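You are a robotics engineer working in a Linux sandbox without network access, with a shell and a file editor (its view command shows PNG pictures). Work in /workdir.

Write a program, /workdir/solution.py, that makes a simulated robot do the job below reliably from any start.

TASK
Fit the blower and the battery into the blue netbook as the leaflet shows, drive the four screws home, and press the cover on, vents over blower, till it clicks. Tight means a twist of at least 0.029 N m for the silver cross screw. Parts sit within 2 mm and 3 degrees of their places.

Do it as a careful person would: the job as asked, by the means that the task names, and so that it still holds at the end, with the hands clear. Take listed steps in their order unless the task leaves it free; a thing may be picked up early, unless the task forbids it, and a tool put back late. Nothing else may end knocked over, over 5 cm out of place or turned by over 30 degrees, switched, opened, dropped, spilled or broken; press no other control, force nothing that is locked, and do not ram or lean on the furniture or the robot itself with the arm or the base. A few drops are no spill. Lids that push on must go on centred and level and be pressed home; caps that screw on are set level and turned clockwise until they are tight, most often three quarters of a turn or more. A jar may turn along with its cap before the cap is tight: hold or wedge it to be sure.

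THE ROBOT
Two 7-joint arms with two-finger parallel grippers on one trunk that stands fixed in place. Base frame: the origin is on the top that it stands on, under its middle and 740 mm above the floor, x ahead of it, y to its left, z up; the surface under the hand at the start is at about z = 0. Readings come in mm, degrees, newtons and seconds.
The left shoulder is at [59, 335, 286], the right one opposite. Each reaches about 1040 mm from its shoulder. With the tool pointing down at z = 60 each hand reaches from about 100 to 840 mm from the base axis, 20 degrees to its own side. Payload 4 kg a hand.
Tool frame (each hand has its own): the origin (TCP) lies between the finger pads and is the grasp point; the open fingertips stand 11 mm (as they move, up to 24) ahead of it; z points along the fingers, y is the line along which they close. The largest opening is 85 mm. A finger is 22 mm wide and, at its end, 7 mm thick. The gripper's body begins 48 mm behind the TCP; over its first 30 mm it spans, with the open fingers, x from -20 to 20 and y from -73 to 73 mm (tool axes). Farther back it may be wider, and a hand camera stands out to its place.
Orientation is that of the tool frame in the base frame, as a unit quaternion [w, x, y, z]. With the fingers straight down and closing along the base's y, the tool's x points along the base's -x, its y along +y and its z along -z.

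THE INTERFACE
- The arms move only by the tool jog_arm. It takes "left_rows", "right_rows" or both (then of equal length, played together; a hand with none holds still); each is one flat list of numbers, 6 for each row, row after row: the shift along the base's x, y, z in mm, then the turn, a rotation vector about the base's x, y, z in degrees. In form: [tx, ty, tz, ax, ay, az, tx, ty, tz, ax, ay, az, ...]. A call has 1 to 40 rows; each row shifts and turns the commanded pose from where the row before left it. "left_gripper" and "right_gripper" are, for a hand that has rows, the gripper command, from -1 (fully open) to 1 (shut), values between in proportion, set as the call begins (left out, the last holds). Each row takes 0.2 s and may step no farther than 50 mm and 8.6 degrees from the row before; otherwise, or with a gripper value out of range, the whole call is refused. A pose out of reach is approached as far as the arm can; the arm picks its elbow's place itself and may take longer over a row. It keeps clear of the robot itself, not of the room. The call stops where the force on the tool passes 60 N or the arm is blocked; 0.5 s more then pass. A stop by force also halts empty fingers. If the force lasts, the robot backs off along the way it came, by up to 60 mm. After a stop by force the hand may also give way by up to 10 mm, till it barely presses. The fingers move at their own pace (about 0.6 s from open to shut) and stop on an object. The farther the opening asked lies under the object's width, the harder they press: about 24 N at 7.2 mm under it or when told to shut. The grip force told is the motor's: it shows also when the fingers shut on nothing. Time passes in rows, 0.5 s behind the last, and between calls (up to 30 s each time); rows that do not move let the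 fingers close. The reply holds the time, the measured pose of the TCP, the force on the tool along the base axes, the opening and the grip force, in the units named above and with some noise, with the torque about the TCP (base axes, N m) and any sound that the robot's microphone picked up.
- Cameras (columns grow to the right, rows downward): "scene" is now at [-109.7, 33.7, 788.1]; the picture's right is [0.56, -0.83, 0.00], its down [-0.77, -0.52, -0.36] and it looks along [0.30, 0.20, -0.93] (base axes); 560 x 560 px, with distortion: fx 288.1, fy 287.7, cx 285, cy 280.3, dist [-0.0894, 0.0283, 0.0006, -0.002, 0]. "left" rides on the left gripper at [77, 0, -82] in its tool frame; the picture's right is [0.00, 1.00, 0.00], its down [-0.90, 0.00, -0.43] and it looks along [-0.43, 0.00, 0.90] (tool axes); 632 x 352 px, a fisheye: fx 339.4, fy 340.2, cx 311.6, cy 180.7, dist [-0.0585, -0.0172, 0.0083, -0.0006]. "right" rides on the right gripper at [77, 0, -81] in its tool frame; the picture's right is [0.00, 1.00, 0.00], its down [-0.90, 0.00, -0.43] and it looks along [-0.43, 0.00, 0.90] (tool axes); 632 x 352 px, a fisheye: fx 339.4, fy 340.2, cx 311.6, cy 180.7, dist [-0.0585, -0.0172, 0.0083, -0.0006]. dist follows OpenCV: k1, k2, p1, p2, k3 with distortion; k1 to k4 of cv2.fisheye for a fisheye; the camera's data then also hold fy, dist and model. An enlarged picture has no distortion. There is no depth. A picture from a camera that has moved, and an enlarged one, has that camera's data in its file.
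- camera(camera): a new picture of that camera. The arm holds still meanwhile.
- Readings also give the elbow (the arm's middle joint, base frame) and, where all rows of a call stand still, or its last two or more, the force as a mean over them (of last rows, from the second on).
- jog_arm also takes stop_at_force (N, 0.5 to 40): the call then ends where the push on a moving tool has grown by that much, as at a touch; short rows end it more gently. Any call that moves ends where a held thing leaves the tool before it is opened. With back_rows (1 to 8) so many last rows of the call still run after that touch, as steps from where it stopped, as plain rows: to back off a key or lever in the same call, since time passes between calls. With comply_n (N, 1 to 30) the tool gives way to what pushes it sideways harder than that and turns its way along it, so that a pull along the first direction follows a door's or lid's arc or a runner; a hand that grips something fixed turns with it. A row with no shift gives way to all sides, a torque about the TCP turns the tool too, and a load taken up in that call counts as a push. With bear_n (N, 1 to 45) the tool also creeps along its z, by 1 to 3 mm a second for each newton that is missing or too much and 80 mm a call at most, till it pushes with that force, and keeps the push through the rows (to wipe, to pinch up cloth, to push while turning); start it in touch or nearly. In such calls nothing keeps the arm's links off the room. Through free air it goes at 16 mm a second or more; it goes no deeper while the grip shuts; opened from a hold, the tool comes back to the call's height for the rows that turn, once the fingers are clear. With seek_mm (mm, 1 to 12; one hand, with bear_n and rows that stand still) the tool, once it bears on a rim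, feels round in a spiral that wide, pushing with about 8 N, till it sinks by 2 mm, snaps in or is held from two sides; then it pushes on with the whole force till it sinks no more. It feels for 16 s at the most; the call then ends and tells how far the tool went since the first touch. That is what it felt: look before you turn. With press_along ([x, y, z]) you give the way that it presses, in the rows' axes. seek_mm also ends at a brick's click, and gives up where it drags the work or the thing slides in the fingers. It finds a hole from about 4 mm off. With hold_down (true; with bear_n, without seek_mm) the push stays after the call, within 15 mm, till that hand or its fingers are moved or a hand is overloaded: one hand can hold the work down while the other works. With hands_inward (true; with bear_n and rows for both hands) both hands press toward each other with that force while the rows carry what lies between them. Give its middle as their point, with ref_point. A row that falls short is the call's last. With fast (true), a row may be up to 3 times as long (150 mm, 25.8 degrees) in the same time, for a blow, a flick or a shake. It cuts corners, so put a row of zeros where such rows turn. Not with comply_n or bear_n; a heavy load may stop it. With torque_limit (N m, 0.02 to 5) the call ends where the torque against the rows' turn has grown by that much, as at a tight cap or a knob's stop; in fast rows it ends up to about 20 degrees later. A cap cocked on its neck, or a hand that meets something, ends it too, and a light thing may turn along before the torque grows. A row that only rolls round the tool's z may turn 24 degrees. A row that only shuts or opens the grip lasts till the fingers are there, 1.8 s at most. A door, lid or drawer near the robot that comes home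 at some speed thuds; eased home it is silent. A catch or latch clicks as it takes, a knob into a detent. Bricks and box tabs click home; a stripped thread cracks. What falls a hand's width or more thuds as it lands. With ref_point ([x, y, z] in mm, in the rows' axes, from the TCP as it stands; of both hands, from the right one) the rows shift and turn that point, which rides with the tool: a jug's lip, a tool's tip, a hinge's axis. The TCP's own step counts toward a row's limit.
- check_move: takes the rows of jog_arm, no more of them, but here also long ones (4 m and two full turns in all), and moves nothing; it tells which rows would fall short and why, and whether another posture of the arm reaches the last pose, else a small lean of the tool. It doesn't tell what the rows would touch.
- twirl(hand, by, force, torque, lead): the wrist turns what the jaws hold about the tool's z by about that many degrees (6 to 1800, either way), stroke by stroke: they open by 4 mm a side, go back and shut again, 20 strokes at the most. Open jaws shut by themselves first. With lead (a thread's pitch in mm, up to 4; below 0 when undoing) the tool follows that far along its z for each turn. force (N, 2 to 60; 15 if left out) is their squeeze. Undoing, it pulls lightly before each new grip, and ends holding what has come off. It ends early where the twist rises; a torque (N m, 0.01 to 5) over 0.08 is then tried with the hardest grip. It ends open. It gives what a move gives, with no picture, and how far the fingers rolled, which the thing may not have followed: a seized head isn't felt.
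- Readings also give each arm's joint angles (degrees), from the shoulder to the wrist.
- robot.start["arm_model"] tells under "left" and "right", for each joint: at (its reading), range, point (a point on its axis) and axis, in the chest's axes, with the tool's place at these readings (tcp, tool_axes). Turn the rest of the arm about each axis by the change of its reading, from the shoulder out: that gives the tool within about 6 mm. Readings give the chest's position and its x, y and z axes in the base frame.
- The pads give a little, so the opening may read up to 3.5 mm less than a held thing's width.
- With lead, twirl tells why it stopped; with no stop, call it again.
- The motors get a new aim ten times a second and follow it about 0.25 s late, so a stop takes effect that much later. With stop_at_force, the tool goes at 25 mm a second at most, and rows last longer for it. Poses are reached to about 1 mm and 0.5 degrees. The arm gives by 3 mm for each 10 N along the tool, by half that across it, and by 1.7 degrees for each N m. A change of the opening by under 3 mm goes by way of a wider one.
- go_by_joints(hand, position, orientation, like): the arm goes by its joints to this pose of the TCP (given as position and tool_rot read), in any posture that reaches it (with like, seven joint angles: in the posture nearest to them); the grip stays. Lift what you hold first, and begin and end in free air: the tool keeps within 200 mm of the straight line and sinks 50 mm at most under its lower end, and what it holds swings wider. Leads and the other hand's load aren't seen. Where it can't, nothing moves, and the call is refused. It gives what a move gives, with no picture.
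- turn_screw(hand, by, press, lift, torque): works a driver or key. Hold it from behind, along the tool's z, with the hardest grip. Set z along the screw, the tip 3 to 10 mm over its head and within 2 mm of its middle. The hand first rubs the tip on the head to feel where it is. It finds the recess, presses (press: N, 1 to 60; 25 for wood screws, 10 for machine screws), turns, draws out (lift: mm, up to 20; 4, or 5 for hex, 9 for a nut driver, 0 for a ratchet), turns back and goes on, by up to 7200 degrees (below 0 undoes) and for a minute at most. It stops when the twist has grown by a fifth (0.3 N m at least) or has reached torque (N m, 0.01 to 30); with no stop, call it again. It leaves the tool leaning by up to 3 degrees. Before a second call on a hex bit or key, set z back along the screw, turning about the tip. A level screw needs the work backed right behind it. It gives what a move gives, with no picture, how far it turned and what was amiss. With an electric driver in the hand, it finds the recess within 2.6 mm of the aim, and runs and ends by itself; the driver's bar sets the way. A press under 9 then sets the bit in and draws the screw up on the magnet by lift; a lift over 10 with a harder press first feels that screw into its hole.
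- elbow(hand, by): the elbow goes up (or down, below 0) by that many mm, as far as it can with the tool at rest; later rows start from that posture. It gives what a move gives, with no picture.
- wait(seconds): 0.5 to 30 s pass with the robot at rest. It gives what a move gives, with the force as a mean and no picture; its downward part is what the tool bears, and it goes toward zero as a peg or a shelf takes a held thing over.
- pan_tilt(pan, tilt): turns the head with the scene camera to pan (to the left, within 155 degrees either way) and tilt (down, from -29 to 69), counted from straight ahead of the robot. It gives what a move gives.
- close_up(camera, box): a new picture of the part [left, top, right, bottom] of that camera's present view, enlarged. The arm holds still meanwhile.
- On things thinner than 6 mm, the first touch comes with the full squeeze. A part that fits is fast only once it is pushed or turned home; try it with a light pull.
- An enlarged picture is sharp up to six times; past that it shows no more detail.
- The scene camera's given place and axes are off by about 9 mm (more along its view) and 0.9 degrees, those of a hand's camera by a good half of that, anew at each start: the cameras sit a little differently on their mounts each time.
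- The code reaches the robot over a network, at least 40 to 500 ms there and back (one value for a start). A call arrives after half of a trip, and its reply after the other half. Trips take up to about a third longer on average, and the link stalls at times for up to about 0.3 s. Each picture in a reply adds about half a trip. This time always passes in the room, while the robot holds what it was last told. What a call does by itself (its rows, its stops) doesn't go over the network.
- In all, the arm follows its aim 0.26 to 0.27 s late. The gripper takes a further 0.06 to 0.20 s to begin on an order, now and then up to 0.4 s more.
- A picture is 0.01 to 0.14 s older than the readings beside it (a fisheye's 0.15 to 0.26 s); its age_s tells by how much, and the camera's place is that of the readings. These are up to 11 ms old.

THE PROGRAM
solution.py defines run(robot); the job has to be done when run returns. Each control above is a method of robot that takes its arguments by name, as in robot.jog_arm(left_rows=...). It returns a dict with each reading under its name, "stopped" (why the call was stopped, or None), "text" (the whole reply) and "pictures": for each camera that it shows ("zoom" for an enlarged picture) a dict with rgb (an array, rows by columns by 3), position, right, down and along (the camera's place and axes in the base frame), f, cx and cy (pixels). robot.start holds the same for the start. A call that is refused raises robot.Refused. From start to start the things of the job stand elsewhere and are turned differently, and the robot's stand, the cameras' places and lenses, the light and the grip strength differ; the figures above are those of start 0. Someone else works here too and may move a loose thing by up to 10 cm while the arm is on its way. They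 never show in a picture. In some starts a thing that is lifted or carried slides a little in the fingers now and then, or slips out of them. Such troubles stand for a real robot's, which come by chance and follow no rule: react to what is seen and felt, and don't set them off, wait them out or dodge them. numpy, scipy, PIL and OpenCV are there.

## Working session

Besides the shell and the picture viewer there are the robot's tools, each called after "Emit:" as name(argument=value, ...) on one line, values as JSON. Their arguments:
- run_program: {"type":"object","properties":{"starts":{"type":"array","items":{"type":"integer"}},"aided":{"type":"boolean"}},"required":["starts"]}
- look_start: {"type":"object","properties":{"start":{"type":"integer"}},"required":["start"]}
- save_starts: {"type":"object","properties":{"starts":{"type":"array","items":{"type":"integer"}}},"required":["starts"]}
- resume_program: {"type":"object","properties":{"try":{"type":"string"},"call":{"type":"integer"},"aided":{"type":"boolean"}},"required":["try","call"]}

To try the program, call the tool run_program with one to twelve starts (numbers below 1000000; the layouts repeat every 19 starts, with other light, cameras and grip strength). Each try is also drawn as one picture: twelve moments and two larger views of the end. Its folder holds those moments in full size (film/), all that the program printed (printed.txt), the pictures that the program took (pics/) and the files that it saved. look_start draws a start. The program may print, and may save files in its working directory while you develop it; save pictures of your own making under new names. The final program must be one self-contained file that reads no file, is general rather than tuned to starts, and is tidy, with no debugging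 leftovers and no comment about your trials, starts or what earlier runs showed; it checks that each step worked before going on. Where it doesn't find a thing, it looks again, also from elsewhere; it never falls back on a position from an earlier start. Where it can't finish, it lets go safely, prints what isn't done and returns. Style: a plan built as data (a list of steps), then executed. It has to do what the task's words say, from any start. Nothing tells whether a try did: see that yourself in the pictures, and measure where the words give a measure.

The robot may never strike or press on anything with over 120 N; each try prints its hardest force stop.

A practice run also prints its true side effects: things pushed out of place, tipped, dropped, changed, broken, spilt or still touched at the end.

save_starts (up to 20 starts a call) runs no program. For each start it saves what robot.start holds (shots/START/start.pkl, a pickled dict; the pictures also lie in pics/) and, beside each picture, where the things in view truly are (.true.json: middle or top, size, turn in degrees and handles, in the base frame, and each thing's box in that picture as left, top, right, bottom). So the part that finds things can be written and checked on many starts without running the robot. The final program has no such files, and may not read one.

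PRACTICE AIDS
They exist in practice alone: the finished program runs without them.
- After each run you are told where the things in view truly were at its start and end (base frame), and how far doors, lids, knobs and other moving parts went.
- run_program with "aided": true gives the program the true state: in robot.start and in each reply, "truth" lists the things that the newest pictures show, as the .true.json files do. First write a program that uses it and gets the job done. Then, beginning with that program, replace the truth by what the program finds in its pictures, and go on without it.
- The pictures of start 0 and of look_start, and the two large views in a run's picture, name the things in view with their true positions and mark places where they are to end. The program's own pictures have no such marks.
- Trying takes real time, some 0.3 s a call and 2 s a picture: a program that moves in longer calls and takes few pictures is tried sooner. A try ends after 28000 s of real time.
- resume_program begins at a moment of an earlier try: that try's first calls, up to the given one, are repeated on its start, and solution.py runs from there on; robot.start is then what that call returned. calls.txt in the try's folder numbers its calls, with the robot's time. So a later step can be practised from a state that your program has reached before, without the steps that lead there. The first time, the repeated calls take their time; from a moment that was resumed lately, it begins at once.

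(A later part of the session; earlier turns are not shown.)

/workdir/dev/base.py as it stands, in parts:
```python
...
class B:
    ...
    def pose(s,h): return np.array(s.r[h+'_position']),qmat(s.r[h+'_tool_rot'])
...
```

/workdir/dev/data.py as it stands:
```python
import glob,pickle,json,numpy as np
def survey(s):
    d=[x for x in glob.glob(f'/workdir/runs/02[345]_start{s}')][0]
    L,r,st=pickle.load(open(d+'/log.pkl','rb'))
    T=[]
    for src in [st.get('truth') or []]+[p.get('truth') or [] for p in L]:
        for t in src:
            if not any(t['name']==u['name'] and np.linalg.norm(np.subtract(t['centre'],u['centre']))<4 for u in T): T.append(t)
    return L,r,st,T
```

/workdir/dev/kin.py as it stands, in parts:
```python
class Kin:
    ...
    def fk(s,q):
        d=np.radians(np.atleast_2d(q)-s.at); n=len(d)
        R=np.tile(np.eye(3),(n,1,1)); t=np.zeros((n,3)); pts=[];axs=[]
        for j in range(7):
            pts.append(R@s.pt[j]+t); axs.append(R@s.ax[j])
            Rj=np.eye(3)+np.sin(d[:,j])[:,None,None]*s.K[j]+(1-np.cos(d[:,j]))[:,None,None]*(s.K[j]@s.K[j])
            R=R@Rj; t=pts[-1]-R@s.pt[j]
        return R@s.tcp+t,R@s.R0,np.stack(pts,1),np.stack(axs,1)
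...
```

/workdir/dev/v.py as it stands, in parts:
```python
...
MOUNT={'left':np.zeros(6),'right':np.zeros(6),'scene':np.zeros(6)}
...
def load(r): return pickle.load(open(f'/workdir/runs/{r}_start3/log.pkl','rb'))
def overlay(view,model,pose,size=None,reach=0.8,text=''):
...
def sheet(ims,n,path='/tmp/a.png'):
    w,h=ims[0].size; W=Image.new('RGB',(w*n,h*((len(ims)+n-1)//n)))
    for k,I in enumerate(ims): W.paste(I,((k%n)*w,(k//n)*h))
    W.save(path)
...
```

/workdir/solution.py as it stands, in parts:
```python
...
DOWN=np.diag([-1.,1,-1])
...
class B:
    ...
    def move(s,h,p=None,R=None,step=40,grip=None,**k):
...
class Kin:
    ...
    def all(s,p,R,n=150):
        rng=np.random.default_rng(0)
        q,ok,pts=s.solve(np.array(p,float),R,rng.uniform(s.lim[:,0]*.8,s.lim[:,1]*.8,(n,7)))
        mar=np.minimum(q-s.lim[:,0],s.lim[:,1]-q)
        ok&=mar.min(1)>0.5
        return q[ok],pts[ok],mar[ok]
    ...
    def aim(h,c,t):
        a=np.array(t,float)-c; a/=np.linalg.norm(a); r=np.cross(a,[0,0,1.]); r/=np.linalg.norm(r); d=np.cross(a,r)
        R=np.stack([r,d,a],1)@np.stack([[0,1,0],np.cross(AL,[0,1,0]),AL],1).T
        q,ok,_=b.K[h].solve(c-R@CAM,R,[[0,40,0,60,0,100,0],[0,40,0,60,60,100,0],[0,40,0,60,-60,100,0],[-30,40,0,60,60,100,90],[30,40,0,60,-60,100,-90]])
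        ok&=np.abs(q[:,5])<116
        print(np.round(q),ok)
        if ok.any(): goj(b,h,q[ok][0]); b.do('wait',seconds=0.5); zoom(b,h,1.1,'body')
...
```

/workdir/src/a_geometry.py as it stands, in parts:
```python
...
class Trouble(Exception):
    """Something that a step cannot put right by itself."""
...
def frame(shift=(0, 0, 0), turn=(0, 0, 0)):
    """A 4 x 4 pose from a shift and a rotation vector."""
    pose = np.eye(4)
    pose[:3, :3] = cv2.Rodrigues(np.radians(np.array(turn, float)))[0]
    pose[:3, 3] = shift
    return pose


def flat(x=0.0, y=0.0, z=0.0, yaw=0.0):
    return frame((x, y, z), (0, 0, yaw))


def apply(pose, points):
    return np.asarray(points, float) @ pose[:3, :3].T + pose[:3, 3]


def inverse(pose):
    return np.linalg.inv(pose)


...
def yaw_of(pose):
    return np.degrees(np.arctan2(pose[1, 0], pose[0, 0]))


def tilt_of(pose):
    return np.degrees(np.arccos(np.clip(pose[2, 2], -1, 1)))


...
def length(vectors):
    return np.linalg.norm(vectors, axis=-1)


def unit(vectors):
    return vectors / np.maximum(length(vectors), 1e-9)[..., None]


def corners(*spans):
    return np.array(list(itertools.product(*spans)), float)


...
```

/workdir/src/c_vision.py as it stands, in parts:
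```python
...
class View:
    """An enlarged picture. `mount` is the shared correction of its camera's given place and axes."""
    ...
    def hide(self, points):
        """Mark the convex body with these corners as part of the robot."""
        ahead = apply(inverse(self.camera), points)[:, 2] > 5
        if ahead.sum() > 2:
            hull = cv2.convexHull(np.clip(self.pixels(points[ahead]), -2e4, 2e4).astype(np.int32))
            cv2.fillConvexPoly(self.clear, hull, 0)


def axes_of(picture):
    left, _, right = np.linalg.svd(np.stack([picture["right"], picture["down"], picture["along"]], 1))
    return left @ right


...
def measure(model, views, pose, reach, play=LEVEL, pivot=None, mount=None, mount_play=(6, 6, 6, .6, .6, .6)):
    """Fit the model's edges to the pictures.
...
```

```bash
cd /workdir/src; cat > e_arms.py <<'E'

# ---------------------------------------------------------------- the robot's body

Box = namedtuple("Box", "pose half")


def box(pose, *spans):
    spans = np.array(spans, float)
    return Box(pose @ frame(spans.mean(1)), (spans[:, 1] - spans[:, 0]) / 2)


def box_corners(block):
    return apply(block.pose, corners(*[(-half, half) for half in block.half]))


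def box_distance(block, points):
    excess = np.abs(apply(inverse(block.pose), points)) - block.half
    return length(np.maximum(excess, 0)) + np.minimum(excess.max(-1), 0)


TRUNK = [box(flat(yaw=yaw), (-47, 47), (-28, 28), (0, 70)) for yaw in (0, 45, 90, 135)] + [
    box(flat(), (-70, 66), (-28, 28), (70, 112)),
    box(frame(turn=(0, -10.7, 0)), (-25, 25), (-25, 25), (100, 800)),
    box(flat(-150, 0, 830), (-90, 90), (-90, 90), (-90, 90))]
PARKED = (0, -25, 0, 45, 0, 60)
FINGER_BALLS = 10


def fingertips(opening):
    """How far the fingertips stand ahead of the TCP."""
    return np.sqrt(57.15 ** 2 - (opening / 2 - 5.4) ** 2) - 32.5


def hand_balls(opening):
    """Balls (x, y, z, radius) in tool axes that fill the hand, the fingers' ends first."""
    tip, y = fingertips(opening), opening / 2
    side = np.array([(-6, y + 3, tip - 5, 5), (6, y + 3, tip - 5, 5), (-4, y + 6, tip - 14, 7), (4, y + 6, tip - 14, 7),
                     (0, y + 7, tip - 26, 11), (0, y + 11, tip - 42, 16), (0, y + 13, tip - 62, 21),
                     (0, y / 2 + 24, -62, 25), (50, 20, -155, 32)])
    middle = [(85, 0, -92, 27), (-40, 0, -92, 26)] + [(0, 0, z, 43) for z in range(-88, -300, -42)]
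    return np.vstack([np.stack([side, side * (1, -1, 1, 1)], 1).reshape(-1, 4), middle])


def hand_outline(opening):
    """Corners of the blocks of the hand that its own camera sees."""
    tip, y = fingertips(opening), opening / 2
    side = [corners((-11.5, 11.5), (y - 0.3, y + 8), (tip - 40, tip + 0.7)),
            corners((-8, 8), (y, y + 17), (tip - 40, tip - 5)),
            corners((-20, 20), (y - 4, y + 30), (tip - 62, tip - 38)),
            np.vstack([corners((-20, 20), (y - 6, y + 34), (tip - 58,)), corners((-20, 20), (4, 75), (-60,))])]
    return side + [block * (1, -1, 1) for block in side] + [corners((-32, 30), (-70, 70), (-72, -50))]


def spin(angles, axis):
    return Rotation.from_rotvec(np.multiply.outer(angles, np.eye(3)[axis])).as_matrix()


class Linkage:
    """An arm as a chain of z and y joints. Postures are rows of seven joint angles."""

    def __init__(self, model, chest):
        points, axes = np.array(model["point"]) + chest, unit(np.array(model["axis"]))
        tcp, self.tool = np.array(model["tcp"]) + chest, np.array(model["tool_axes"]).T
        for joint in reversed(range(7)):
            undo = Rotation.from_rotvec(-np.radians(model["at"][joint]) * axes[joint]).as_matrix()
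            points[joint + 1:] = (points[joint + 1:] - points[joint]) @ undo.T + points[joint]
            axes[joint + 1:] = axes[joint + 1:] @ undo.T
            tcp, self.tool = undo @ (tcp - points[joint]) + points[joint], undo @ self.tool
        self.limits, self.signs = np.array(model["range"], float), np.sign(axes.sum(1))
        self.foot, self.shoulder = points[0], np.r_[points[0, :2], points[1, 2]]
        self.upper, self.fore, self.hand = np.diff([*points[1::2, 2], tcp[2]])

    def forward(self, postures):
        """Elbows, wrists and tool poses."""
        angles = np.radians(np.atleast_2d(postures)) * self.signs
        turns = list(itertools.accumulate((spin(angles[:, j], 2 - j % 2) for j in range(7)), np.matmul))
        elbows = self.shoulder + self.upper * turns[1][..., 2]
        wrists = elbows + self.fore * turns[3][..., 2]
        poses = np.tile(np.eye(4), (len(angles), 1, 1))
        poses[:, :3, :3], poses[:, :3, 3] = turns[6] @ self.tool, wrists + self.hand * turns[6][..., 2]
        return elbows, wrists, poses

    def solve(self, poses, swivels):
        """Elbow-up postures for these poses, with the third joint at `swivels`, and the degrees to spare."""
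        poses = np.reshape(poses, (-1, 4, 4))
        x, y, z = (poses[:, :3, 3] - self.hand * poses[:, :3, 2] - self.shoulder).T
        cosine = (x * x + y * y + z * z - self.upper ** 2 - self.fore ** 2) / (2 * self.upper * self.fore)
        bend, swivel = np.arccos(np.clip(cosine, -1, 1)), np.radians(swivels) * self.signs[2] + 0 * x
        out, aside = self.fore * np.sin(bend) * np.array([np.cos(swivel), np.sin(swivel)])
        ahead = np.sqrt(np.maximum(x * x + y * y - aside ** 2, 0))
        first = [np.arctan2(y, x) - np.arctan2(aside, ahead),
                 np.arctan2(ahead, z) - np.arctan2(out, self.upper + self.fore * np.cos(bend)), swivel, bend]
        forearm = spin(first[0], 2) @ spin(first[1], 1) @ spin(swivel, 2) @ spin(bend, 1)
        rest = forearm.transpose(0, 2, 1) @ poses[:, :3, :3] @ self.tool.T
        way = np.where(rest[:, 0, 2] < 0, -1, 1)
        last = [np.arctan2(way * rest[:, 1, 2], way * rest[:, 0, 2]), way * np.arccos(np.clip(rest[:, 2, 2], -1, 1)),
                np.arctan2(way * rest[:, 2, 1], -way * rest[:, 2, 0])]
        postures = (np.degrees(np.stack(first + last, 1)) * self.signs + 180) % 360 - 180
        spare = np.minimum(postures - self.limits[:, 0], self.limits[:, 1] - postures)
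        spare[:, 3] = np.minimum(4 * spare[:, 3], postures[:, 3] - 8)
        return postures, np.where(ahead > 0, spare.min(1), -99)

    def raised(self, posture, height):
        """The posture with the tool lifted to `height`, and drawn in where the arm is too short for that."""
        _, (wrist,), (pose,) = self.forward(posture)
        lift = height - pose[2, 3]
        if lift < 5:
            return posture
        reach = wrist + (0, 0, lift) - self.shoulder
        most = np.sqrt((self.upper + self.fore - 12) ** 2 - reach[2] ** 2)
        inward = reach[:2] * min(0, most / length(reach[:2]) - 1)
        (lifted,), (spare,) = self.solve(flat(*inward, lift) @ pose, posture[2])
        return lifted if spare > 0 and np.abs(lifted - posture).max() < 120 else posture

    def balls(self, postures, tool_balls):
        """Centres and radii of balls that fill the arm: five for the upper arm, five for the forearm, the rest."""
        elbows, wrists, poses = self.forward(postures)
        shares = np.linspace(0.2, 1, 5)[:, None]
        return (np.concatenate([self.shoulder + shares * (elbows - self.shoulder)[:, None],
                                elbows[:, None] + shares * (wrists - elbows)[:, None],
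                                tool_balls[:, :3] @ poses[:, :3, :3].transpose(0, 2, 1) + poses[:, None, :3, 3]], 1),
                np.r_[[52] * 5, [47] * 5, tool_balls[:, 3]])

    def post(self):
        """Centres and radii of balls that fill the arm's fixed part."""
        return np.linspace(self.foot + (0, 0, 22), self.shoulder, 4), np.full(4, 51.0)


def ball_gaps(centres, radii, others, other_radii):
    return (length(centres[:, :, None] - others) - radii[:, None] - other_radii).min((1, 2))

E
cat > /workdir/dev/t6.py <<'E'
from v import *
from data import survey
exec(open('kin.py').read()); from base import Rot
L,r,st,T=survey(3)
for h in('left','right'):
    A=Linkage(st['arm_model'][h],np.array(st['chest position'])); K=Kin(st['arm_model'][h],np.array(st['chest position']))
    print(A.shoulder,A.foot,A.signs,A.upper,A.fore,A.hand)
    rng=np.random.default_rng(0); q=rng.uniform([-90,-20,-50,20,-80,10,-170],[90,80,50,140,80,110,170],(200,7))
    e,w,P=A.forward(q); p,R,_,_=K.fk(q); print(np.abs(P[:,:3,3]-p).max(),np.abs(P[:,:3,:3]-R).max())
    q2,sp=A.solve(P,q[:,2]); print(np.abs(q2-q).max(1).round(2)[:40])
E
cd ../dev; python3 t6.py
```

```text
[ 59.8 329.9 285.9] [ 59.8 329.9 157.6] [-1.  1.  1.  1.  1.  1.  1.] 420.74671172115075 314.3841974277659 309.5000153767119
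9.469425016060313 0.0002173504927340808
[ 0.02  0.    0.    0.    0.    0.    0.    0.    0.01  0.    0.    0.    0.    0.    0.    0.01  0.01  0.    0.    0.    0.01  0.01  0.01  0.    0.    0.    0.01  0.
  0.    0.    0.    0.01  0.    0.    0.    0.01  0.01  0.   24.42  0.  ]
[  59.8 -330.1  285.9] [  59.8 -330.1  157.6] [ 1.  1. -1.  1. -1.  1. -1.] 420.8392417416013 314.3837576985909 309.4999961891415
9.444915868400813 0.0003013332392048512
[ 0.02  0.01  0.01  0.    0.01  0.01  0.01  0.01  0.01  0.01  0.01  0.01  0.01  0.02  0.01  0.01  0.02  0.01  0.02  0.01  0.    0.02  0.    0.01  0.01  0.01  0.    0.01
  0.    0.01  0.01  0.01  0.02  0.02  0.01  0.02  0.02  0.01 24.27  0.01]
```

```bash
cd /workdir/src; cat > f_motion.py <<'E'

# ---------------------------------------------------------------- cameras and hands

class Slipped(Trouble):
    """The held thing has left the fingers."""


class Link:
    """The robot with its newest readings."""

    def __init__(self, robot):
        self.robot, self.now, self.heard = robot, robot.start, ""

    def call(self, control, **arguments):
        plain = {name: value.ravel().tolist() if isinstance(value, (np.ndarray, np.generic)) and np.ndim(value)
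                 else value for name, value in arguments.items()}
        try:
            reply = getattr(self.robot, control)(**plain)
        except self.robot.Refused as refusal:
            raise Trouble(f"{control} was refused: {refusal}") from None
        if "left_position" in reply:
            self.now = reply
        self.heard += " ".join(line for line in reply["text"].splitlines() if "heard" in line)
        return reply


class Camera:
    """Takes enlarged pictures of chosen places and marks where the robot hides the view."""

    def __init__(self, link, name, hands):
        self.link, self.name, self.hands = link, name, hands
        self.lens, self.mount = link.robot.start["pictures"][name], np.zeros(6)
        self.carrier, self.aim = None, np.eye(4)

    def look(self, point, radius):
        """A picture of everything within `radius` of the point, or None if the camera doesn't face it."""
        lens, (rows, columns) = self.lens, self.lens["rgb"].shape[:2]
        x, y, z = apply(inverse(self.carrier @ frame(self.mount[:3], self.mount[3:]) @ self.aim), point)
        bearing, width = np.arctan2(np.hypot(x, y), z), np.arctan2(radius, length(np.array([x, y, z])))
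        angles = np.clip([bearing, bearing + width, bearing - width], -1.2, 1.2)
        spread = angles if lens["model"] == "fisheye" else np.tan(np.clip(angles, -1, 1))
        spread = lens["f"] * spread * (1 + lens["dist"][0] * spread ** 2 + lens["dist"][1] * spread ** 4)
        column, row = np.array([lens["cx"], lens["cy"]]) + spread[0] * unit(np.array([x, y]))
        wide = max((spread[1] - spread[2]) / 2, columns / 12)
        if not (-wide / 2 < column < columns + wide / 2 and -wide / 2 < row < rows + wide / 2):
            return None
        wide = min(wide, columns / 2 - 2)
        column, row = np.clip(column, wide, columns - 1 - wide), np.clip(row, 10, rows - 11)
        high = min(wide, row, rows - 1 - row)
        reply = self.link.call("close_up", camera=self.name,
                               box=np.round([column - wide, row - high, column + wide, row + high]).astype(int))
        view = View(reply["pictures"]["zoom"], self.carrier, self.mount)
        self.mark_robot(view)
        return view

    def mark_robot(self, view):
        directions = unit(corners(*[(-1, 0, 1)] * 3)) * 1.12
        for block in TRUNK[:5]:
            view.hide(box_corners(block))
        for low, high in itertools.pairwise(np.linspace(-1, 1, 9) * TRUNK[5].half[2]):
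            view.hide(apply(TRUNK[5].pose, corners((-22, 22), (-22, 22), (low, high))))
        for hand in self.hands.values():
            for centre, radius in zip(*hand.body(with_hand=hand.side != self.name)):
                view.hide(centre + (radius + 4) * directions)
            if hand.side == self.name:
                for block in hand_outline(hand.opening):
                    view.hide(apply(hand.pose, block))


class Head(Camera):
    def face(self, pan, tilt):
        self.link.call("pan_tilt", pan=pan, tilt=tilt)
        picture = self.link.call("camera", camera="scene")["pictures"]["scene"]
        self.carrier = frame(picture["position"])
        self.carrier[:3, :3] = axes_of(picture)


Stance = namedtuple("Stance", "pose posture score")
SWIVELS = (0, -25, 25, -50, 50)
UNFIT = -1000.0


class Hand(Camera):
    """An arm, its gripper and its camera. `room` maps names to the boxes that it must keep clear of."""

    def __init__(self, link, side, hands, room):
        super().__init__(link, side, hands)
        self.side, self.room, self.calibrated = side, room, False
        self.linkage = Linkage(link.now["arm_model"][side], np.array(link.now["chest position"]))
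        self.eye = frame(apply(inverse(self.pose), self.lens["position"]))
        self.aim[:3, :3] = self.pose[:3, :3].T @ axes_of(self.lens)
        self.load, self.still = np.zeros((0, 4)), False

    def reading(self, name):
        return np.array(self.link.now[f"{self.side}_{name}"], float)

    @property
    def pose(self):
        pose = frame(self.reading("position"))
        pose[:3, :3] = Rotation.from_quat(np.roll(self.reading("tool_rot"), -1)).as_matrix()
        return pose

    @property
    def posture(self):
        return self.reading("joint angles")

    @property
    def opening(self):
        return float(self.reading("opening"))

    def look(self, point, radius):
        if not self.still:
            self.link.call("wait", seconds=0.5)
        self.carrier, self.still = self.pose @ self.eye, True
        return super().look(point, radius)

    def body(self, with_hand=True):
        (centres,), radii = self.linkage.balls(self.posture, hand_balls(self.opening))
        post, post_radii = self.linkage.post()
        count = len(radii) if with_hand else 10
        return np.vstack([post, centres[:count]]), np.r_[post_radii, radii[:count]]

    # -- planning

    def clearance(self, postures, opening, load, touching=()):
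        """The least gap to anything in each posture. The fingers' ends and the load may meet `touching`."""
        own = hand_balls(opening)
        centres, radii = self.linkage.balls(postures, np.vstack([own, load]))
        rest = np.r_[:10, 10 + FINGER_BALLS:10 + len(own)]
        gaps = [ball_gaps(centres[:, 7:], radii[7:], *self.linkage.post()),
                ball_gaps(centres[:, 10:], radii[10:], centres[:, None, :3], radii[:3])]
        gaps += [ball_gaps(centres, radii, *hand.body()) - 15 for hand in self.hands.values() if hand is not self]
        for name, blocks in self.room.items():
            tested = rest if name in touching else slice(None)
            gaps += [(box_distance(block, centres[:, tested]) - radii[tested]).min(1) for block in blocks]
        return np.min(gaps, 0)

    def stances(self, poses, opening, load=np.zeros((0, 4)), touching=(), rise=0.0, rolls=(0,), near=None):
        """For each pose, the best posture and how good it is, there and `rise` higher.

        `rolls` are turns of the tool about its axis that must be possible too; the elbow swings with them.
        """
        poses = np.reshape(poses, (-1, 4, 4))
        best = [Stance(pose, None, UNFIT) for pose in poses]
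        for swivel in SWIVELS:
            postures, spare = self.linkage.solve(poses, swivel)
            alive = np.flatnonzero([room > 2 and stance.score < 30 for room, stance in zip(spare, best)])
            gap = np.full(len(poses), 25.0)
            for lift, roll in itertools.product({0.0, rise}, rolls):
                if len(alive):
                    swing = -0.8 * roll * self.linkage.signs[2]
                    tried, room = self.linkage.solve(flat(z=lift) @ poses[alive] @ flat(yaw=roll), swivel + swing)
                    spare[alive] = np.minimum(spare[alive], room - 99 * (np.abs(tried - postures[alive])[:, 6] > 120))
                    gap[alive] = np.minimum(gap[alive], self.clearance(tried, opening, load, touching))
                    alive = alive[(spare[alive] > 2) & (gap[alive] > -3)]
            way = np.abs(postures - (self.posture if near is None else near)).max(1)
            scores = gap + 2 * np.minimum(gap - 6, 0) + np.minimum(spare, 12) - 0.08 * abs(swivel) - 0.02 * way
            for i in alive:
                if scores[i] > best[i].score:
                    best[i] = Stance(poses[i], postures[i], scores[i])
        return best

    def stance(self, poses, opening, costs=0.0, **demands):
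        """The best of these poses after their costs."""
        options = self.stances(poses, opening, **demands)
        scores = np.array([option.score for option in options]) - costs
        return options[scores.argmax()]._replace(score=scores.max())

    def route(self, goal):
        """Postures that lead to `goal` clear of everything, as low as that can be done."""
        start, rng = self.posture, np.random.default_rng(0)
        wanted = min(20, self.clearance([start, goal], self.opening, self.load).min() - 1.5)

        def margin(path):
            steps = [np.linspace(a, b, int(np.abs(b - a).max() / 2) + 2) for a, b in itertools.pairwise(path)]
            return self.clearance(np.vstack(steps), self.opening, self.load).min()

        lowest = self.linkage.forward([start, goal])[2][:, 2, 3].min()
        paths = [[start, self.linkage.raised(start, lowest + lift), self.linkage.raised(goal, lowest + lift), goal]
                 for lift in (0, 25, 50, 85, 130, 180, 250, 350, 450)]
        for path in paths * 25:
            if len(paths) > 9 or margin(path) >= wanted:
                break
        return path

    # -- moving

    def command(self, control, **arguments):
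        self.still = False
        reply = self.link.call(control, **arguments)
        if len(self.load) and ("left the tool" in (reply["stopped"] or "") or self.opening < 2.5):
            self.load = self.load[:0]
            raise Slipped("the held thing slipped out of the fingers")
        return reply

    def hop(self, pose, posture):
        quaternion = np.roll(Rotation.from_matrix(pose[:3, :3]).as_quat(), 1)
        reply = self.command("go_by_joints", hand=self.side, position=pose[:3, 3], orientation=quaternion,
                             like=np.array(posture, float))
        if reply["stopped"] and length(self.pose[:3, 3] - pose[:3, 3]) > 3:
            raise Trouble(f"the {self.side} arm was stopped: {reply['stopped']}")

    def follow(self, path):
        for a, b in itertools.pairwise(path):
            if np.abs(b - a).max() > 0.01:
                for posture in np.linspace(a, b, int(np.abs(b - a)[:6].max() / 45) + 2)[1:]:
                    yield posture

    def travel(self, stance):
        *between, last = [*self.follow(self.route(stance.posture))] or [stance.posture]
        for posture in between:
            self.hop(self.linkage.forward(posture)[2][0], posture)
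        self.hop(stance.pose, last)

    def nudge(self, pose, swivel=None):
        """A short, straight and exact move."""
        (posture,), _ = self.linkage.solve(pose, self.posture[2] if swivel is None else swivel)
        self.hop(pose, posture)

    def jog(self, rows, **options):
        return self.command("jog_arm", **{self.side + "_rows": np.array(rows, float)}, **options)

    def lift(self, height):
        self.nudge(flat(z=height) @ self.pose)

    def touch(self, depth, force, step=1.0):
        """Go down by `depth` at most, till something is met. True if it was."""
        count = min(40, int(np.ceil(depth / step)))
        return bool(self.jog([[0, 0, -depth / count, 0, 0, 0]] * count, stop_at_force=force)["stopped"])

    def fingers(self, opening):
        if opening > 0:
            self.load = self.load[:0]
        self.jog([0] * 6, **{self.side + "_gripper": float(np.clip(1 - opening / 42.6, -1, 1))})

    def park(self):
        posture = np.r_[PARKED, self.posture[6]]
        if np.abs(posture - self.posture).max() > 12:
            self.travel(Stance(self.linkage.forward(posture)[2][0], posture, 0))

E
python3 - <<'E'
s=open('f_motion.py').read()
old=s[s.index("        for path in paths * 25:"):s.index("    # -- moving")]
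new='''        detours = ([*path[:2], (path[1] + path[2]) / 2 + rng.normal(size=4) @ DETOURS, *path[2:]]
                   for path in paths[1:7] * 40)
        best, most = None, -np.inf
        for path in itertools.chain(paths, detours):
            gap = margin(path) if self.linkage.allows(path) else -np.inf
            if gap >= wanted:
                return path
            if gap > most:
                best, most = path, gap
        if most < min(wanted - 5, 0):
            raise Trouble(f"the {self.side} arm has no free way")
        return best

'''
s=s.replace(old,new).replace("UNFIT = -1000.0\n","UNFIT = -1000.0\nDETOURS = np.array([[15, 0, 0, 0, 0, 0, 0], [0, 10, 0, -20, 0, 10, 0], [0, 0, 20, 0, 0, 0, 0], [0, 0, 0, 0, 0, 0, 50]])\n")
open('f_motion.py','w').write(s)
s=open('e_arms.py').read()
s=s.replace('''    def raised(self''','''    def allows(self, postures):
        return bool(np.all((postures >= self.limits[:, 0] - 1) & (postures <= self.limits[:, 1] + 1)))

    def raised(self''')
open('e_arms.py','w').write(s)
E
cat > /workdir/dev/hooks.py <<'E'

# ======== development hooks ========
import pickle as _pk, atexit as _ae
LOG=[]
_look=Camera.look
def _logged(self,point,radius):
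    v=_look(self,point,radius)
    if v is not None:
        d=dict(rgb=v.rgb.astype(np.uint8),f=v.f,centre=v.centre,carrier=v.carrier,aim=v.aim,mount=v.mount.copy(),clear=v.clear,cam=self.name,
               t=self.link.now['t'],point=np.array(point,float),radius=radius,tag=TAG[0],truth=TRUTH[0])
        if self.name!='scene': d.update(tool=self.pose,opening=self.opening)
        LOG.append(d); v.index=len(LOG)-1
    return v
Camera.look=_logged
TAG=['']; TRUTH=[None]; CALLS=[]
_call=Link.call
def _called(self,control,**a):
    r=_call(self,control,**a)
    if r.get('truth'): TRUTH[0]=r['truth']
    CALLS.append((control,a,{k:v for k,v in r.items() if k not in('pictures','truth','arm_model')},TAG[0]))
    return r
Link.call=_called
def dump():
    for d in LOG:
        if not isinstance(d['rgb'],bytes):
            d['rgb']=cv2.imencode('.png',d['rgb'])[1].tobytes(); d['clear']=cv2.imencode('.png',d['clear'])[1].tobytes()
    _pk.dump((LOG,CALLS),open('log.pkl','wb'))
def show(T): return np.round(np.r_[T[:3,3],yaw_of(T),tilt_of(T)],1).tolist()
E
cat > /workdir/dev/x1.py <<'E'

def truth_room(T,room):
    room['table']=[box(flat(),(-2000,2000),(-2000,2000),(-100,0))]; room['trunk']=TRUNK
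    for i,t in enumerate(T):
        P=flat(*t['centre'][:2],0,t['yaw']); a,b,c=np.array(t['size'])/2
        if t['name']=='leaflet': room[t['name']+str(i)]=[box(P@frame((0,-b,0),(-19,0,0)),(-a,a),(0,200),(-100,290))]
        else: room[t['name']+str(i)]=[box(P,(-a,a),(-b,b),(0,t['foot_top_z'][1]))]
def looks(hand,P,dist,yaws,pitch,ahead):
    ax=frame(turn=(0,-ahead,0))[:3,2]
    out=[]
    for y in yaws:
        R=flat(yaw=y)@DOWN@frame(turn=(0,pitch,0)); R[:3,3]=np.array(P)-R[:3,:3]@(hand.eye[:3,3]+dist*ax); out.append(R)
    return out
def run(robot):
    link=Link(robot); hands={}; room={}
    for s in('left','right'): hands[s]=Hand(link,s,hands,room)
    head=Head(link,'scene',hands); T=robot.start['truth']; truth_room(T,room)
    th=lambda n:[t for t in T if t['name']==n]
    def views(h,tag,P,radius,specs):
        TAG[0]=tag
        for dist,j7,pitch,ahead in specs:
            poses=looks(h,P,dist,range(0,360,10),pitch,ahead)
            cost=np.abs(h.linkage.solve(poses,0)[0][:,6]-j7)*0.3
            st=h.stance(poses,h.opening,cost)
            if st.posture is None: print('none',tag,dist,j7); continue
            t=link.now['t']
            try: h.travel(st)
            except Trouble as e: print(tag,e); continue
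            print(tag,np.round(st.posture),round(st.score),'dt',round(link.now['t']-t),np.round(h.pose[:3,3]-st.pose[:3,3],1),np.abs(h.posture-st.posture).max().round(1))
            for r in radius: h.look(P,r)
    try:
        for h in hands.values(): h.park()
        head.face(0,69)
        nb=th('blue netbook')[0]['centre']; h=hands['right']
        views(h,'nb',nb,(170,),[(200,120,0,20),(280,40,25,25),(200,-40,-15,15),(230,-120,35,15)])
        N=flat(nb[0],nb[1],0,-90)
        for uv in ((-85,35),(85,45),(-85,-50),(85,-50)):
            views(h,'nb',apply(N,(*uv,12)),(70,),[(160,-100,0,25),(160,0,25,25),(160,100,-5,25)][::1 if uv[0]<0 else -1])
        views(h,'battery',th('flat netbook battery')[0]['centre'],(130,60),[(200,-120,0,20),(230,-40,25,25),(180,40,-10,20),(200,120,25,25)])
        views(h,'blower',th('netbook blower')[0]['centre'],(50,),[(150,120,0,20),(200,40,25,25),(140,-40,-10,20),(150,-120,25,25)])
        views(h,'driver',np.array(th('green cross screwdriver')[0]['centre']),(90,),[(230,-120,0,25),(250,-40,25,25),(230,40,-15,25),(230,120,10,25)])
        for k,t in enumerate(th('silver cross screw')[:3]):
            views(h,'screw',t['centre'],(120,15),[(220,60,0,5),(150,-30,0,28)])
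        views(h,'pole',(0,0,70),(150,),[(260,0,-20,25),(260,90,-10,25),(300,-60,0,40)])
        views(h,'pole',(-70,0,400),(450,),[(450,0,-50,25),(450,90,-50,25)])
        h.park(); h=hands['left']
        views(h,'nb',nb,(170,),[(200,-120,0,20),(280,-40,25,25),(200,40,-15,15),(230,120,35,15)])
        views(h,'cover',th('blue netbook cover')[0]['centre'],(170,),[(230,120,0,20),(280,40,25,25),(200,-40,-15,15),(230,-120,35,15)])
        views(h,'pole',(0,0,70),(150,),[(260,0,-20,25),(260,90,-10,25),(300,-60,0,40)])
    finally: dump()
E
cat src/[a-y]_*.py 2>/dev/null; cd /workdir; cat src/[a-y]_*.py dev/hooks.py dev/x1.py > solution.py; python3 -c "import solution"
cat > dev/mock.py <<'E'
"""kinematic mock of the robot, for planning tests"""
import numpy as np
from scipy.spatial.transform import Rotation
from data import survey
import pickle,glob
class Mock:
    class Refused(Exception): pass
    def __init__(s,n,S):
        L,r,st,T=survey(n); s.S=S; s.start=dict(st,truth=T); s.now=dict(st)
        p=pickle.load(open(f'/workdir/shots/{n}/start.pkl','rb')); s.start['pictures']=p['pictures']; s.L=L
        s.link={h:S.Linkage(st['arm_model'][h],np.array(st['chest position'])) for h in('left','right')}
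    def rep(s,**k): return dict(s.now,stopped=None,text='',**k)
    def go_by_joints(s,hand,position,orientation,like):
        s.now['t']+=1+np.abs(np.subtract(like,s.now[hand+'_joint angles'])).max()/20
        s.now.update({hand+'_position':position,hand+'_tool_rot':orientation,hand+'_joint angles':like}); return s.rep()
    def wait(s,seconds): return s.rep()
    def pan_tilt(s,**k): return s.rep()
    def camera(s,camera): return dict(text='',pictures={'scene':[p for p in s.L if p['tag']=='all'][0]})
    def close_up(s,camera,box): return dict(text='',pictures={'zoom':[p for p in s.L if p['tag']=='tile'][0]})
E
ls shots; cd dev; python3 - <<'E'
import sys,time; sys.path.insert(0,'/workdir'); import solution as S
from mock import Mock
S.dump=lambda:0
m=Mock(11,S); t=time.time(); S.run(m); print(time.time()-t,m.now['t'])
E
```

```text
0
1
10
11
12
13
14
15
16
17
18
2
3
4
5
6
7
8
9
nb [ 71.  44.   0.  76.  -0.  60. 119.] 35 dt 6 [0. 0. 0.] 0.0
nb [ 64.  23.   0. 108. -23.  28.  44.] 34 dt 5 [0. 0. 0.] 0.0
nb [ 66.  51.   0.  63. -11.  77. -42.] 35 dt 6 [0. 0. 0.] 0.0
nb [  84.   39.  -25.  106.   66.   57. -131.] 31 dt 6 [0. 0. 0.] 0.0
nb [  72.   59.    0.   53.    0.   68. -102.] 35 dt 8 [0. 0. 0.] 0.0
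nb [71. 43.  0. 99.  3. 13. -4.] 34 dt 9 [0. 0. 0.] 0.0
nb [73. 58.  0. 55.  5. 67. 95.] 33 dt 9 [0. 0. 0.] 0.0
nb [66. 40.  0. 95.  7. 44. 99.] 36 dt 3 [0. 0. 0.] 0.0
nb [ 65.  32.   0. 128. -24.  -6.  19.] 30 dt 14 [0. 0. 0.] 0.0
nb [ 65.  40.   0.  94.   0.  45. -95.] 33 dt 17 [0. 0. 0.] 0.0
nb [ 79.  54.   0.  63.   0.  62. -49.] 8 dt 3 [0. 0. 0.] 0.0
nb [ 78.  41.   0. 103.  -5.  11.   7.] 34 dt 5 [0. 0. 0.] 0.0
nb [ 80.  53.   0.  67.   3.  56. 149.] 2 dt 11 [0. 0. 0.] 0.0
nb [ 77.  37.   0. 102.   8.  40.  97.] 35 dt 4 [0. 0. 0.] 0.0
nb [ 77.  30.   0. 134. -17. -10.  10.] 32 dt 8 [0. 0. 0.] 0.0
nb [ 76.  37.   0. 101.   0.  41. -96.] 34 dt 11 [0. 0. 0.] 0.0
battery [  64.   22.    0.  119.    0.   39. -124.] 35 dt 2 [0. 0. 0.] 0.0
battery [  86.   11.    0.  141.   59.   24. -110.] 15 dt 5 [0. 0. 0.] 0.0
battery [ 69.  27.   0. 116.  11.  44.  42.] 33 dt 10 [0. 0. 0.] 0.0
battery [ 35.  20.   0. 137. -59.  29. 129.] 33 dt 6 [0. 0. 0.] 0.0
blower [ 47.  25.   0. 133.  -0.  21. 123.] 35 dt 5 [0. 0. 0.] 0.0
blower [ 16.  23.   0. 137. -45.  35. 145.] 5 dt 4 [0. 0. 0.] 0.0
blower [ 45.  27.   0. 133. -19.  26. -38.] 33 dt 10 [0. 0. 0.] 0.0
blower [  83.   43.   25.  111.   -6.   51. -146.] 14 dt 9 [0. 0. 0.] 0.0
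driver [  29.   18.    0.  106.    0.   55. -119.] 36 dt 6 [0. 0. 0.] 0.0
driver [ 39.   1.   0. 131.  19.  25. -36.] 34 dt 5 [0. 0. 0.] 0.0
driver [ 50.  24.   0. 101.  16.  61.  62.] 29 dt 6 [0. 0. 0.] 0.0
driver [ 24.  22.   0. 101. -10.  62. 121.] 34 dt 4 [0. 0. 0.] 0.0
screw [ 19.   8.   0. 134.  -0.  38.  61.] 36 dt 4 [0. 0. 0.] 0.0
screw [ 30.  25.   0. 137.   0.  18. -30.] 35 dt 6 [0. 0. 0.] 0.0
screw [ 78.  22.   0. 113.  -0.  45.  63.] 34 dt 8 [0. 0. 0.] 0.0
screw [ 85.  34.   0. 114.   0.  32. -35.] 22 dt 7 [0. 0. 0.] 0.0
screw [ 25.   1.   0. 143.  -0.  36.  75.] 28 dt 8 [0. 0. 0.] 0.0
none screw 150 -30
pole [100.  35.   0.  81.  -0.  84.  -0.] 35 dt 6 [0. 0. 0.] 0.0
pole [ 90.  21.   0.  98.  -5.  69. -28.] 1 dt 5 [0. 0. 0.] 0.0
pole [ 83.  14.   0. 107.   0.  58. -63.] 36 dt 3 [0. 0. 0.] 0.0
none pole 450 0
none pole 450 90
nb [  39.    9.    0.  141.   -0.   30. -119.] 31 dt 16 [0. 0. 0.] 0.0
nb [  84.   -2.    0.  142.   32.   52. -127.] 10 dt 4 [0. 0. 0.] 0.0
nb [ 55.  13.   0. 136.  19.  41.  40.] 34 dt 9 [0. 0. 0.] 0.0
nb [-19.  28.   0. 127. -27.  56. 161.] 22 dt 8 [0. 0. 0.] 0.0
cover [-47.  15.   0. 120.  -0.  44. 117.] 35 dt 3 [0. 0. 0.] 0.0
cover [-64.  -5.   0. 141. -32.  26.  61.] 30 dt 4 [0. 0. 0.] 0.0
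cover [-59.  24.   0. 115. -15.  52. -41.] 35 dt 6 [0. 0. 0.] 0.0
cover [  -1.   29.    0.  121.   38.   55. -148.] 27 dt 7 [0. 0. 0.] 0.0
pole [100.  35.   0.  81.  -0.  84.  -0.] 34 dt 14 [0. 0. 0.] 0.0
pole [ 90.  22.   0.  98.  -5.  69. -28.] 1 dt 2 [0. 0. 0.] 0.0
pole [ 82.  14.   0. 107.   0.  58. -62.] 36 dt 3 [0. 0. 0.] 0.0
6.686236143112183 336.9902441070044/workdir/solution.py:507: RuntimeWarning: invalid value encountered in sqrt
  most = np.sqrt((self.upper + self.fore - 12) ** 2 - reach[2] ** 2)
```

```bash
cd /workdir; sed -i 's/most = np.sqrt((self.upper + self.fore - 12) \*\* 2 - reach\[2\] \*\* 2)/most = np.sqrt(max((self.upper + self.fore - 12) ** 2 - reach[2] ** 2, 0))/' src/e_arms.py; cat src/[a-y]_*.py dev/hooks.py dev/x1.py > solution.py
```

```text
(no output)
```

Emit:
run_program(starts=[11,31], aided=true)

```text
start 11: the program ran to its end; ended at 409 s after 211 calls; force stops 0; side effects: none; picture: runs/026_start11/film.png
truly, at the start (base frame, mm): netbook blower middle [236.0, -112.0, 4.0], turned 178.0 degrees; flat netbook battery middle [220.0, -21.0, 17.0], turned -2.0 degrees; silver cross screw middle [307.0, -189.0, 6.0], turned 29.0 degrees; silver cross screw middle [97.0, 78.0, 6.0], turned -174.0 degrees; silver cross screw middle [225.0, -190.0, 6.0], turned -124.0 degrees; silver cross screw middle [259.0, -194.0, 6.0], turned 154.0 degrees; blue netbook cover middle [284.0, 574.0, 23.0], turned 74.0 degrees; green cross screwdriver middle [403.0, -119.0, 70.0], turned -113.0 degrees; leaflet middle [482.0, 154.0, 133.0], turned -86.0 degrees; screwdriver foot middle [403.0, -119.0, 20.0], turned -113.0 degrees; battery rest middle [220.0, -28.0, 6.0], turned -2.0 degrees; blue netbook middle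 [235.0, 200.0, 13.0], turned -90.0 degrees; screw rail middle [150.0, -135.0, 9.0], turned -90.0 degrees; new case fan middle [170.0, -300.0, 5.0], turned -90.0 degrees
truly, at the end (base frame, mm): netbook blower middle [236.0, -112.0, 4.0], turned 178.0 degrees; flat netbook battery middle [220.0, -21.0, 17.0], turned -2.0 degrees; silver cross screw middle [307.0, -189.0, 6.0], turned 29.0 degrees; silver cross screw middle [97.0, 78.0, 6.0], turned -174.0 degrees; silver cross screw middle [225.0, -190.0, 6.0], turned -124.0 degrees; silver cross screw middle [259.0, -194.0, 6.0], turned 154.0 degrees; blue netbook cover middle [284.0, 574.0, 23.0], turned 74.0 degrees; screw rail middle [150.0, -135.0, 9.0], turned -90.0 degrees; battery rest middle [220.0, -28.0, 6.0], turned -2.0 degrees; green cross screwdriver middle [403.0, -119.0, 70.0], turned -113.0 degrees; blue netbook middle [235.0, 200.0, 13.0], turned -90.0 degrees; new case fan middle [170.0, -300.0, 5.0], turned -90.0 degrees; screwdriver foot middle [403.0, -119.0, 20.0], turned -113.0 degrees; leaflet middle [482.0, 154.0, 133.0], turned -86.0 degrees
97.] 35 dt 4 [ 0.4 -0.5  0.1] 1.3
nb [ 77.  30.   0. 134. -17. -10.  10.] 32 dt 8 [-0.4 -0.3 -0.3] 0.4
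nb [ 76.  37.   0. 101.   0.  41. -96.] 34 dt 11 [0.1 0.1 0.1] 0.5
battery [  64.   22.    0.  119.    0.   39. -124.] 35 dt 3 [ 0.2 -0.1  0.1] 0.9
battery [  86.   11.    0.  141.   59.   24. -110.] 15 dt 6 [ 0.2 -0.2 -0.4] 0.8
battery [ 69.  27.   0. 116.  11.  44.  42.] 33 dt 10 [ 0.3 -0.1 -0.2] 0.9
battery [ 35.  20.   0. 137. -59.  29. 129.] 33 dt 7 [ 0.  -0.2 -0.3] 3.5
blower [ 47.  25.   0. 133.  -0.  21. 123.] 35 dt 5 [-0.2 -0.2 -0.3] 0.7
blower [ 16.  23.   0. 137. -45.  35. 145.] 5 dt 4 [-0.2 -0.4  0.7] 1.7
blower [ 45.  27.   0. 133. -19.  26. -38.] 33 dt 10 [-0.2 -0.3 -0.1] 0.6
blower [  83.   43.   25.  111.   -6.   51. -146.] 14 dt 9 [-0.3 -0.4 -0.1] 0.7
driver [  29.   18.    0.  106.    0.   55. -119.] 36 dt 6 [ 0.6 -0.   0.2] 0.7
driver [ 39.   1.   0. 131.  19.  25. -36.] 34 dt 6 [-0.2 -0.   0.3] 8.4
driver [ 50.  24.   0. 101.  16.  61.  62.] 29 dt 6 [ 0.1 -0.3 -0.4] 2.6
driver [ 24.  22.   0. 101. -10.  62. 121.] 34 dt 4 [ 0.   0.  -0.1] 2.2
screw [ 19.   8.   0. 134.  -0.  38.  61.] 36 dt 4 [-0.1  0.2  0.1] 4.2
screw [ 30.  25.   0. 137.   0.  18. -30.] 35 dt 6 [0.2 0.2 0. ] 2.2
screw [ 78.  22.   0. 113.  -0.  45.  63.] 34 dt 8 [ 0.1  0.3 -0. ] 2.1
screw [ 85.  34.   0. 114.   0.  32. -35.] 22 dt 8 [ 0.   0.1 -0.2] 0.6
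screw [ 25.   1.   0. 143.  -0.  36.  75.] 28 dt 8 [-0.1  0.3  0.1] 1.2
none screw 150 -30
pole [100.  35.   0.  81.  -0.  84.  -0.] 35 dt 6 [-0.7 -0.2  0.1] 1.8
pole [ 90.  21.   0.  98.  -5.  69. -28.] 1 dt 3 [ 0.2 -0.4 -0.2] 0.4
pole [ 83.  14.   0. 107.   0.  58. -63.] 36 dt 3 [ 0.1  0.  -0.1] 1.2
none pole 450 0
none pole 450 90
nb [  39.    9.    0.  141.   -0.   30. -119.] 31 dt 16 [-0.2  0.   0. ] 0.3
nb [  84.   -2.    0.  142.   32.   52. -127.] 10 dt 4 [-0.6  0.1  0.5] 2.1
nb [ 55.  13.   0. 136.  19.  41.  40.] 34 dt 10 [-0.5  0.   0.1] 4.1
nb [-19.  28.   0. 127. -27.  56. 161.] 22 dt 8 [ 0.3 -0.6  0.5] 0.7
cover [-47.  15.   0. 120.  -0.  44. 117.] 35 dt 4 [ 0.3 -0.3  0.3] 0.6
cover [-64.  -5.   0. 141. -32.  26.  61.] 30 dt 4 [ 0.4 -0.2  0.5] 2.2
cover [-59.  24.   0. 115. -15.  52. -41.] 35 dt 6 [-0.4 -0.5  0. ] 2.1
cover [  -1.   29.    0.  121.   38.   55. -148.] 26 dt 8 [ 0.4  0.1 -0. ] 1.0
pole [100.  35.   0.  81.  -0.  84.  -0.] 34 dt 14 [ 0.6  0.  -0.9] 2.2
pole [ 90.  22.   0.  98.  -5.  69. -28.] 1 dt 3 [-0.  -0.1  0.4] 1.7
pole [ 82.  14.   0. 107.   0.  58. -62.] 36 dt 3 [-0.4  0.2  0.1] 0.6

start 31: the program ran to its end; ended at 406 s after 205 calls; force stops 0; side effects: none; picture: runs/026_start31/film.png
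truly, at the start (base frame, mm): netbook blower middle [280.0, -200.0, 4.0], turned 124.0 degrees; flat netbook battery middle [271.0, -13.0, 17.0], turned -2.0 degrees; silver cross screw middle [100.0, 222.0, 6.0], turned 160.0 degrees; silver cross screw middle [144.0, 178.0, 6.0], turned -16.0 degrees; silver cross screw middle [220.0, -222.0, 6.0], turned -88.0 degrees; silver cross screw middle [251.0, -116.0, 6.0], turned 134.0 degrees; blue netbook cover middle [260.0, 551.0, 23.0], turned 142.0 degrees; green cross screwdriver middle [379.0, -148.0, 70.0], turned -110.0 degrees; leaflet middle [547.0, 128.0, 133.0], turned -84.0 degrees; battery rest middle [271.0, -20.0, 6.0], turned -2.0 degrees; screwdriver foot middle [379.0, -148.0, 20.0], turned -110.0 degrees; blue netbook middle [285.0, 200.0, 13.0], turned -90.0 degrees; screw rail middle [200.0, -135.0, 9.0], turned -90.0 degrees; cover rest middle [266.0, 475.0, 10.0], turned 78.0 degrees; new case fan middle [220.0, -300.0, 5.0], turned -90.0 degrees
truly, at the end (base frame, mm): netbook blower middle [280.0, -200.0, 4.0], turned 124.0 degrees; flat netbook battery middle [271.0, -13.0, 17.0], turned -2.0 degrees; silver cross screw middle [144.0, 178.0, 6.0], turned -16.0 degrees; blue netbook cover middle [260.0, 551.0, 23.0], turned 142.0 degrees; screw rail middle [200.0, -135.0, 9.0], turned -90.0 degrees; battery rest middle [271.0, -20.0, 6.0], turned -2.0 degrees; new case fan middle [220.0, -300.0, 5.0], turned -90.0 degrees; screwdriver foot middle [379.0, -148.0, 20.0], turned -110.0 degrees; blue netbook middle [285.0, 200.0, 13.0], turned -90.0 degrees
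122.] 26 dt 18 [ 0.3 -0.2  0.2] 0.5
nb [ 71.  38.   0. 100.   7.  41. 103.] 35 dt 3 [ 0.4 -0.6 -0.1] 2.8
nb [ 68.  31.   0. 131.   8.  -7.  -6.] 33 dt 10 [ 0.2  0.1 -0.2] 1.5
nb [  70.   39.    0.   98.    0.   43. -100.] 35 dt 10 [ 0.   0.1 -0.1] 1.8
battery [  57.   25.    0.  114.    0.   42. -117.] 36 dt 2 [ 0.6 -0.5  0.7] 1.5
battery [ 61.  10.   0. 143.  58.   5. -68.] 24 dt 6 [-0.6  0.3 -0. ] 2.9
battery [ 62.  30.   0. 109.  10.  48.  40.] 35 dt 8 [ 0.1 -0.3 -0.7] 1.5
battery [ 36.  20.   0. 138. -71.  21. 122.] 35 dt 7 [ 0.   0.2 -0.1] 2.3
blower [ 27.  24.   0. 137.  -0.  19. 143.] 28 dt 7 [-0.   0.4  0.2] 0.7
blower [ -5.  23.   0. 136. -38.  38. 149.] 4 dt 4 [-0.2 -0.3  0.1] 1.3
blower [ 24.  26.   0. 138. -24.  22. -41.] 33 dt 13 [-0.1 -0.3 -0.6] 0.3
blower [  60.   35.    0.  129.   32.   37. -160.] 15 dt 11 [0.2 0.1 0.1] 3.3
driver [  27.   14.    0.  112.    0.   54. -117.] 35 dt 5 [0.5 0.2 0.1] 0.5
driver [ 37.  -4.   0. 136.  17.  25. -32.] 33 dt 6 [-0.6 -0.3 -0.5] 7.4
driver [45. 27.  0. 97. 12. 67. 40.] 36 dt 5 [-0.3  0.3 -0.4] 1.8
driver [ 22.  19.   0. 107. -10.  60. 123.] 34 dt 6 [-0.2  0.3  0.3] 2.0
screw [80. 40.  0. 80. -0. 60. 80.] 12 dt 5 [-0.4  0.   0. ] 1.6
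screw the right arm has no free way
screw [75. 34.  0. 92. -0. 54. 65.] 35 dt 6 [ 0.1 -0.2  0. ] 1.0
screw [ 81.  43.   0.  92.   0.  44. -31.] 34 dt 7 [0.6 0.2 0.6] 0.6
screw [ 17.   2.   0. 142.  -0.  36. 103.] 21 dt 14 [-0.   0.3 -0.5] 0.9
none screw 150 -30
pole [100.  35.   0.  80.  -0.  84.  -0.] 35 dt 8 [-0.2 -0.1 -0.2] 3.4
pole [ 90.  22.   0.  98.  -5.  69. -28.] 1 dt 3 [-0.2 -0.3  0.1] 1.6
pole [ 82.  14.   0. 107.   0.  58. -62.] 36 dt 3 [-0.1  0.3 -0.1] 0.1
none pole 450 0
none pole 450 90
nb [  32.   13.    0.  134.   -0.   32. -122.] 35 dt 7 [0.2 0.2 0.6] 1.8
nb [  70.   -1.    0.  140.   36.   46. -116.] 13 dt 3 [0.3 0.4 0.7] 13.6
nb [ 45.  17.   0. 129.  18.  44.  41.] 34 dt 9 [ 0.2 -0.3  0.6] 2.1
nb [-22.  29.   0. 125. -31.  55. 156.] 24 dt 8 [-0.5  0.2 -0.1] 0.3
cover [-48.  12.   0. 126.   0.  43. 118.] 36 dt 4 [-0.7  0.3  0.3] 0.8
cover [-75.  -7.   0. 143. -37.  35.  85.] 20 dt 3 [-0.2  0.6  0.8] 4.0
cover [-60.  20.   0. 120. -15.  50. -39.] 34 dt 8 [-0.1 -0.1  0.1] 0.8
cover [   3.   27.    0.  125.   37.   54. -151.] 25 dt 8 [0.6 0.2 0.4] 0.4
pole [100.  35.   0.  81.  -0.  84.  -0.] 34 dt 11 [-0.1  0.3  0.1] 2.0
pole [ 91.  22.   0.  98.  -5.  69. -28.] 1 dt 5 [0.2 0.7 0.3] 0.4
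pole [ 83.  15.   0. 107.  -0.  58. -63.] 36 dt 3 [ 0.2  0.6 -0.3] 0.5
```

```bash
cd /workdir/dev; cat >> v.py <<'E'
def loadlog(run,mounts=None):
    L,C=pickle.load(open(glob.glob(f'/workdir/runs/{run}')[0]+'/log.pkl','rb')); V=[]
    for i,d in enumerate(L):
        v=View.__new__(View); v.__dict__.update(d); v.index=i
        v.rgb=cv2.imdecode(np.frombuffer(d['rgb'],np.uint8),1).astype(np.float32); v.clear=cv2.imdecode(np.frombuffer(d['clear'],np.uint8),0)
        if mounts is not None: v.mount=mounts[d['cam']]
        V.append(v)
    return V,C
def truth_of(V,name):
    T=[]
    for v in V:
        for t in v.truth or []:
            if t['name']==name and not any(np.linalg.norm(np.subtract(t['centre'],u['centre']))<3 for u in T): T.append(t)
    return T
E
cat > t7.py <<'E'
from v import *
for run in('026_start11','026_start31'):
    M={k:np.zeros(6) for k in MOUNT}; V,C=loadlog(run,M); t=truth_of(V,'blue netbook')[0]
    for h in('right','left'):
        W=[v for v in V if v.tag=='nb' and v.cam==h]
        for sub in (W[:4],W):
            M[h][:]=0; t0=time.time()
            f=measure(NETBOOK,sub,flat(*t['centre'][:2],0,-90),8,play=(10,10,1,0,0,5),mount=M[h]); print(run,h,len(sub),show(f.pose),np.round(f[1:],2),M[h],round(time.time()-t0,1))
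        if h=='right' and run=='026_start11': sheet([overlay(v,NETBOOK,f.pose,640,text=str(v.index)) for v in W[:6]],3)
E
rm -f /tmp/a.png; python3 t7.py
```

```text
026_start11 right 4 [234.83 200.45  -0.29 -90.02   0.  ] [0.82 0.93] [-3.4   3.31  5.07  0.29  0.26 -0.6 ] 0.2
026_start11 right 16 [234.85 200.35  -0.31 -89.99   0.  ] [0.72 0.43] [-3.22  3.25  5.22  0.29  0.22 -0.63] 0.8
026_start11 left 4 [234.78 200.33  -0.3  -89.87   0.  ] [0.8 0.9] [-0.29  3.87 -0.12 -0.66 -0.09 -0.14] 0.3
026_start11 left 4 [234.78 200.33  -0.3  -89.87   0.  ] [0.8 0.9] [-0.29  3.87 -0.12 -0.66 -0.09 -0.14] 0.3
026_start31 right 4 [285.04 199.41  -0.61 -90.16   0.  ] [0.8  0.93] [ 0.67  2.58  3.53 -0.01 -0.14  0.21] 0.2
026_start31 right 16 [285.07 199.57  -0.58 -90.01   0.  ] [0.74 0.43] [ 0.81  2.39  3.65  0.01 -0.15  0.07] 0.8
026_start31 left 4 [285.09 199.6   -0.72 -90.05   0.  ] [0.81 0.9 ] [ 4.22 -0.02 -2.68  0.09 -0.13  0.28] 0.3
026_start31 left 4 [285.09 199.6   -0.72 -90.05   0.  ] [0.81 0.9 ] [ 4.22 -0.02 -2.68  0.09 -0.13  0.28] 0.3
```

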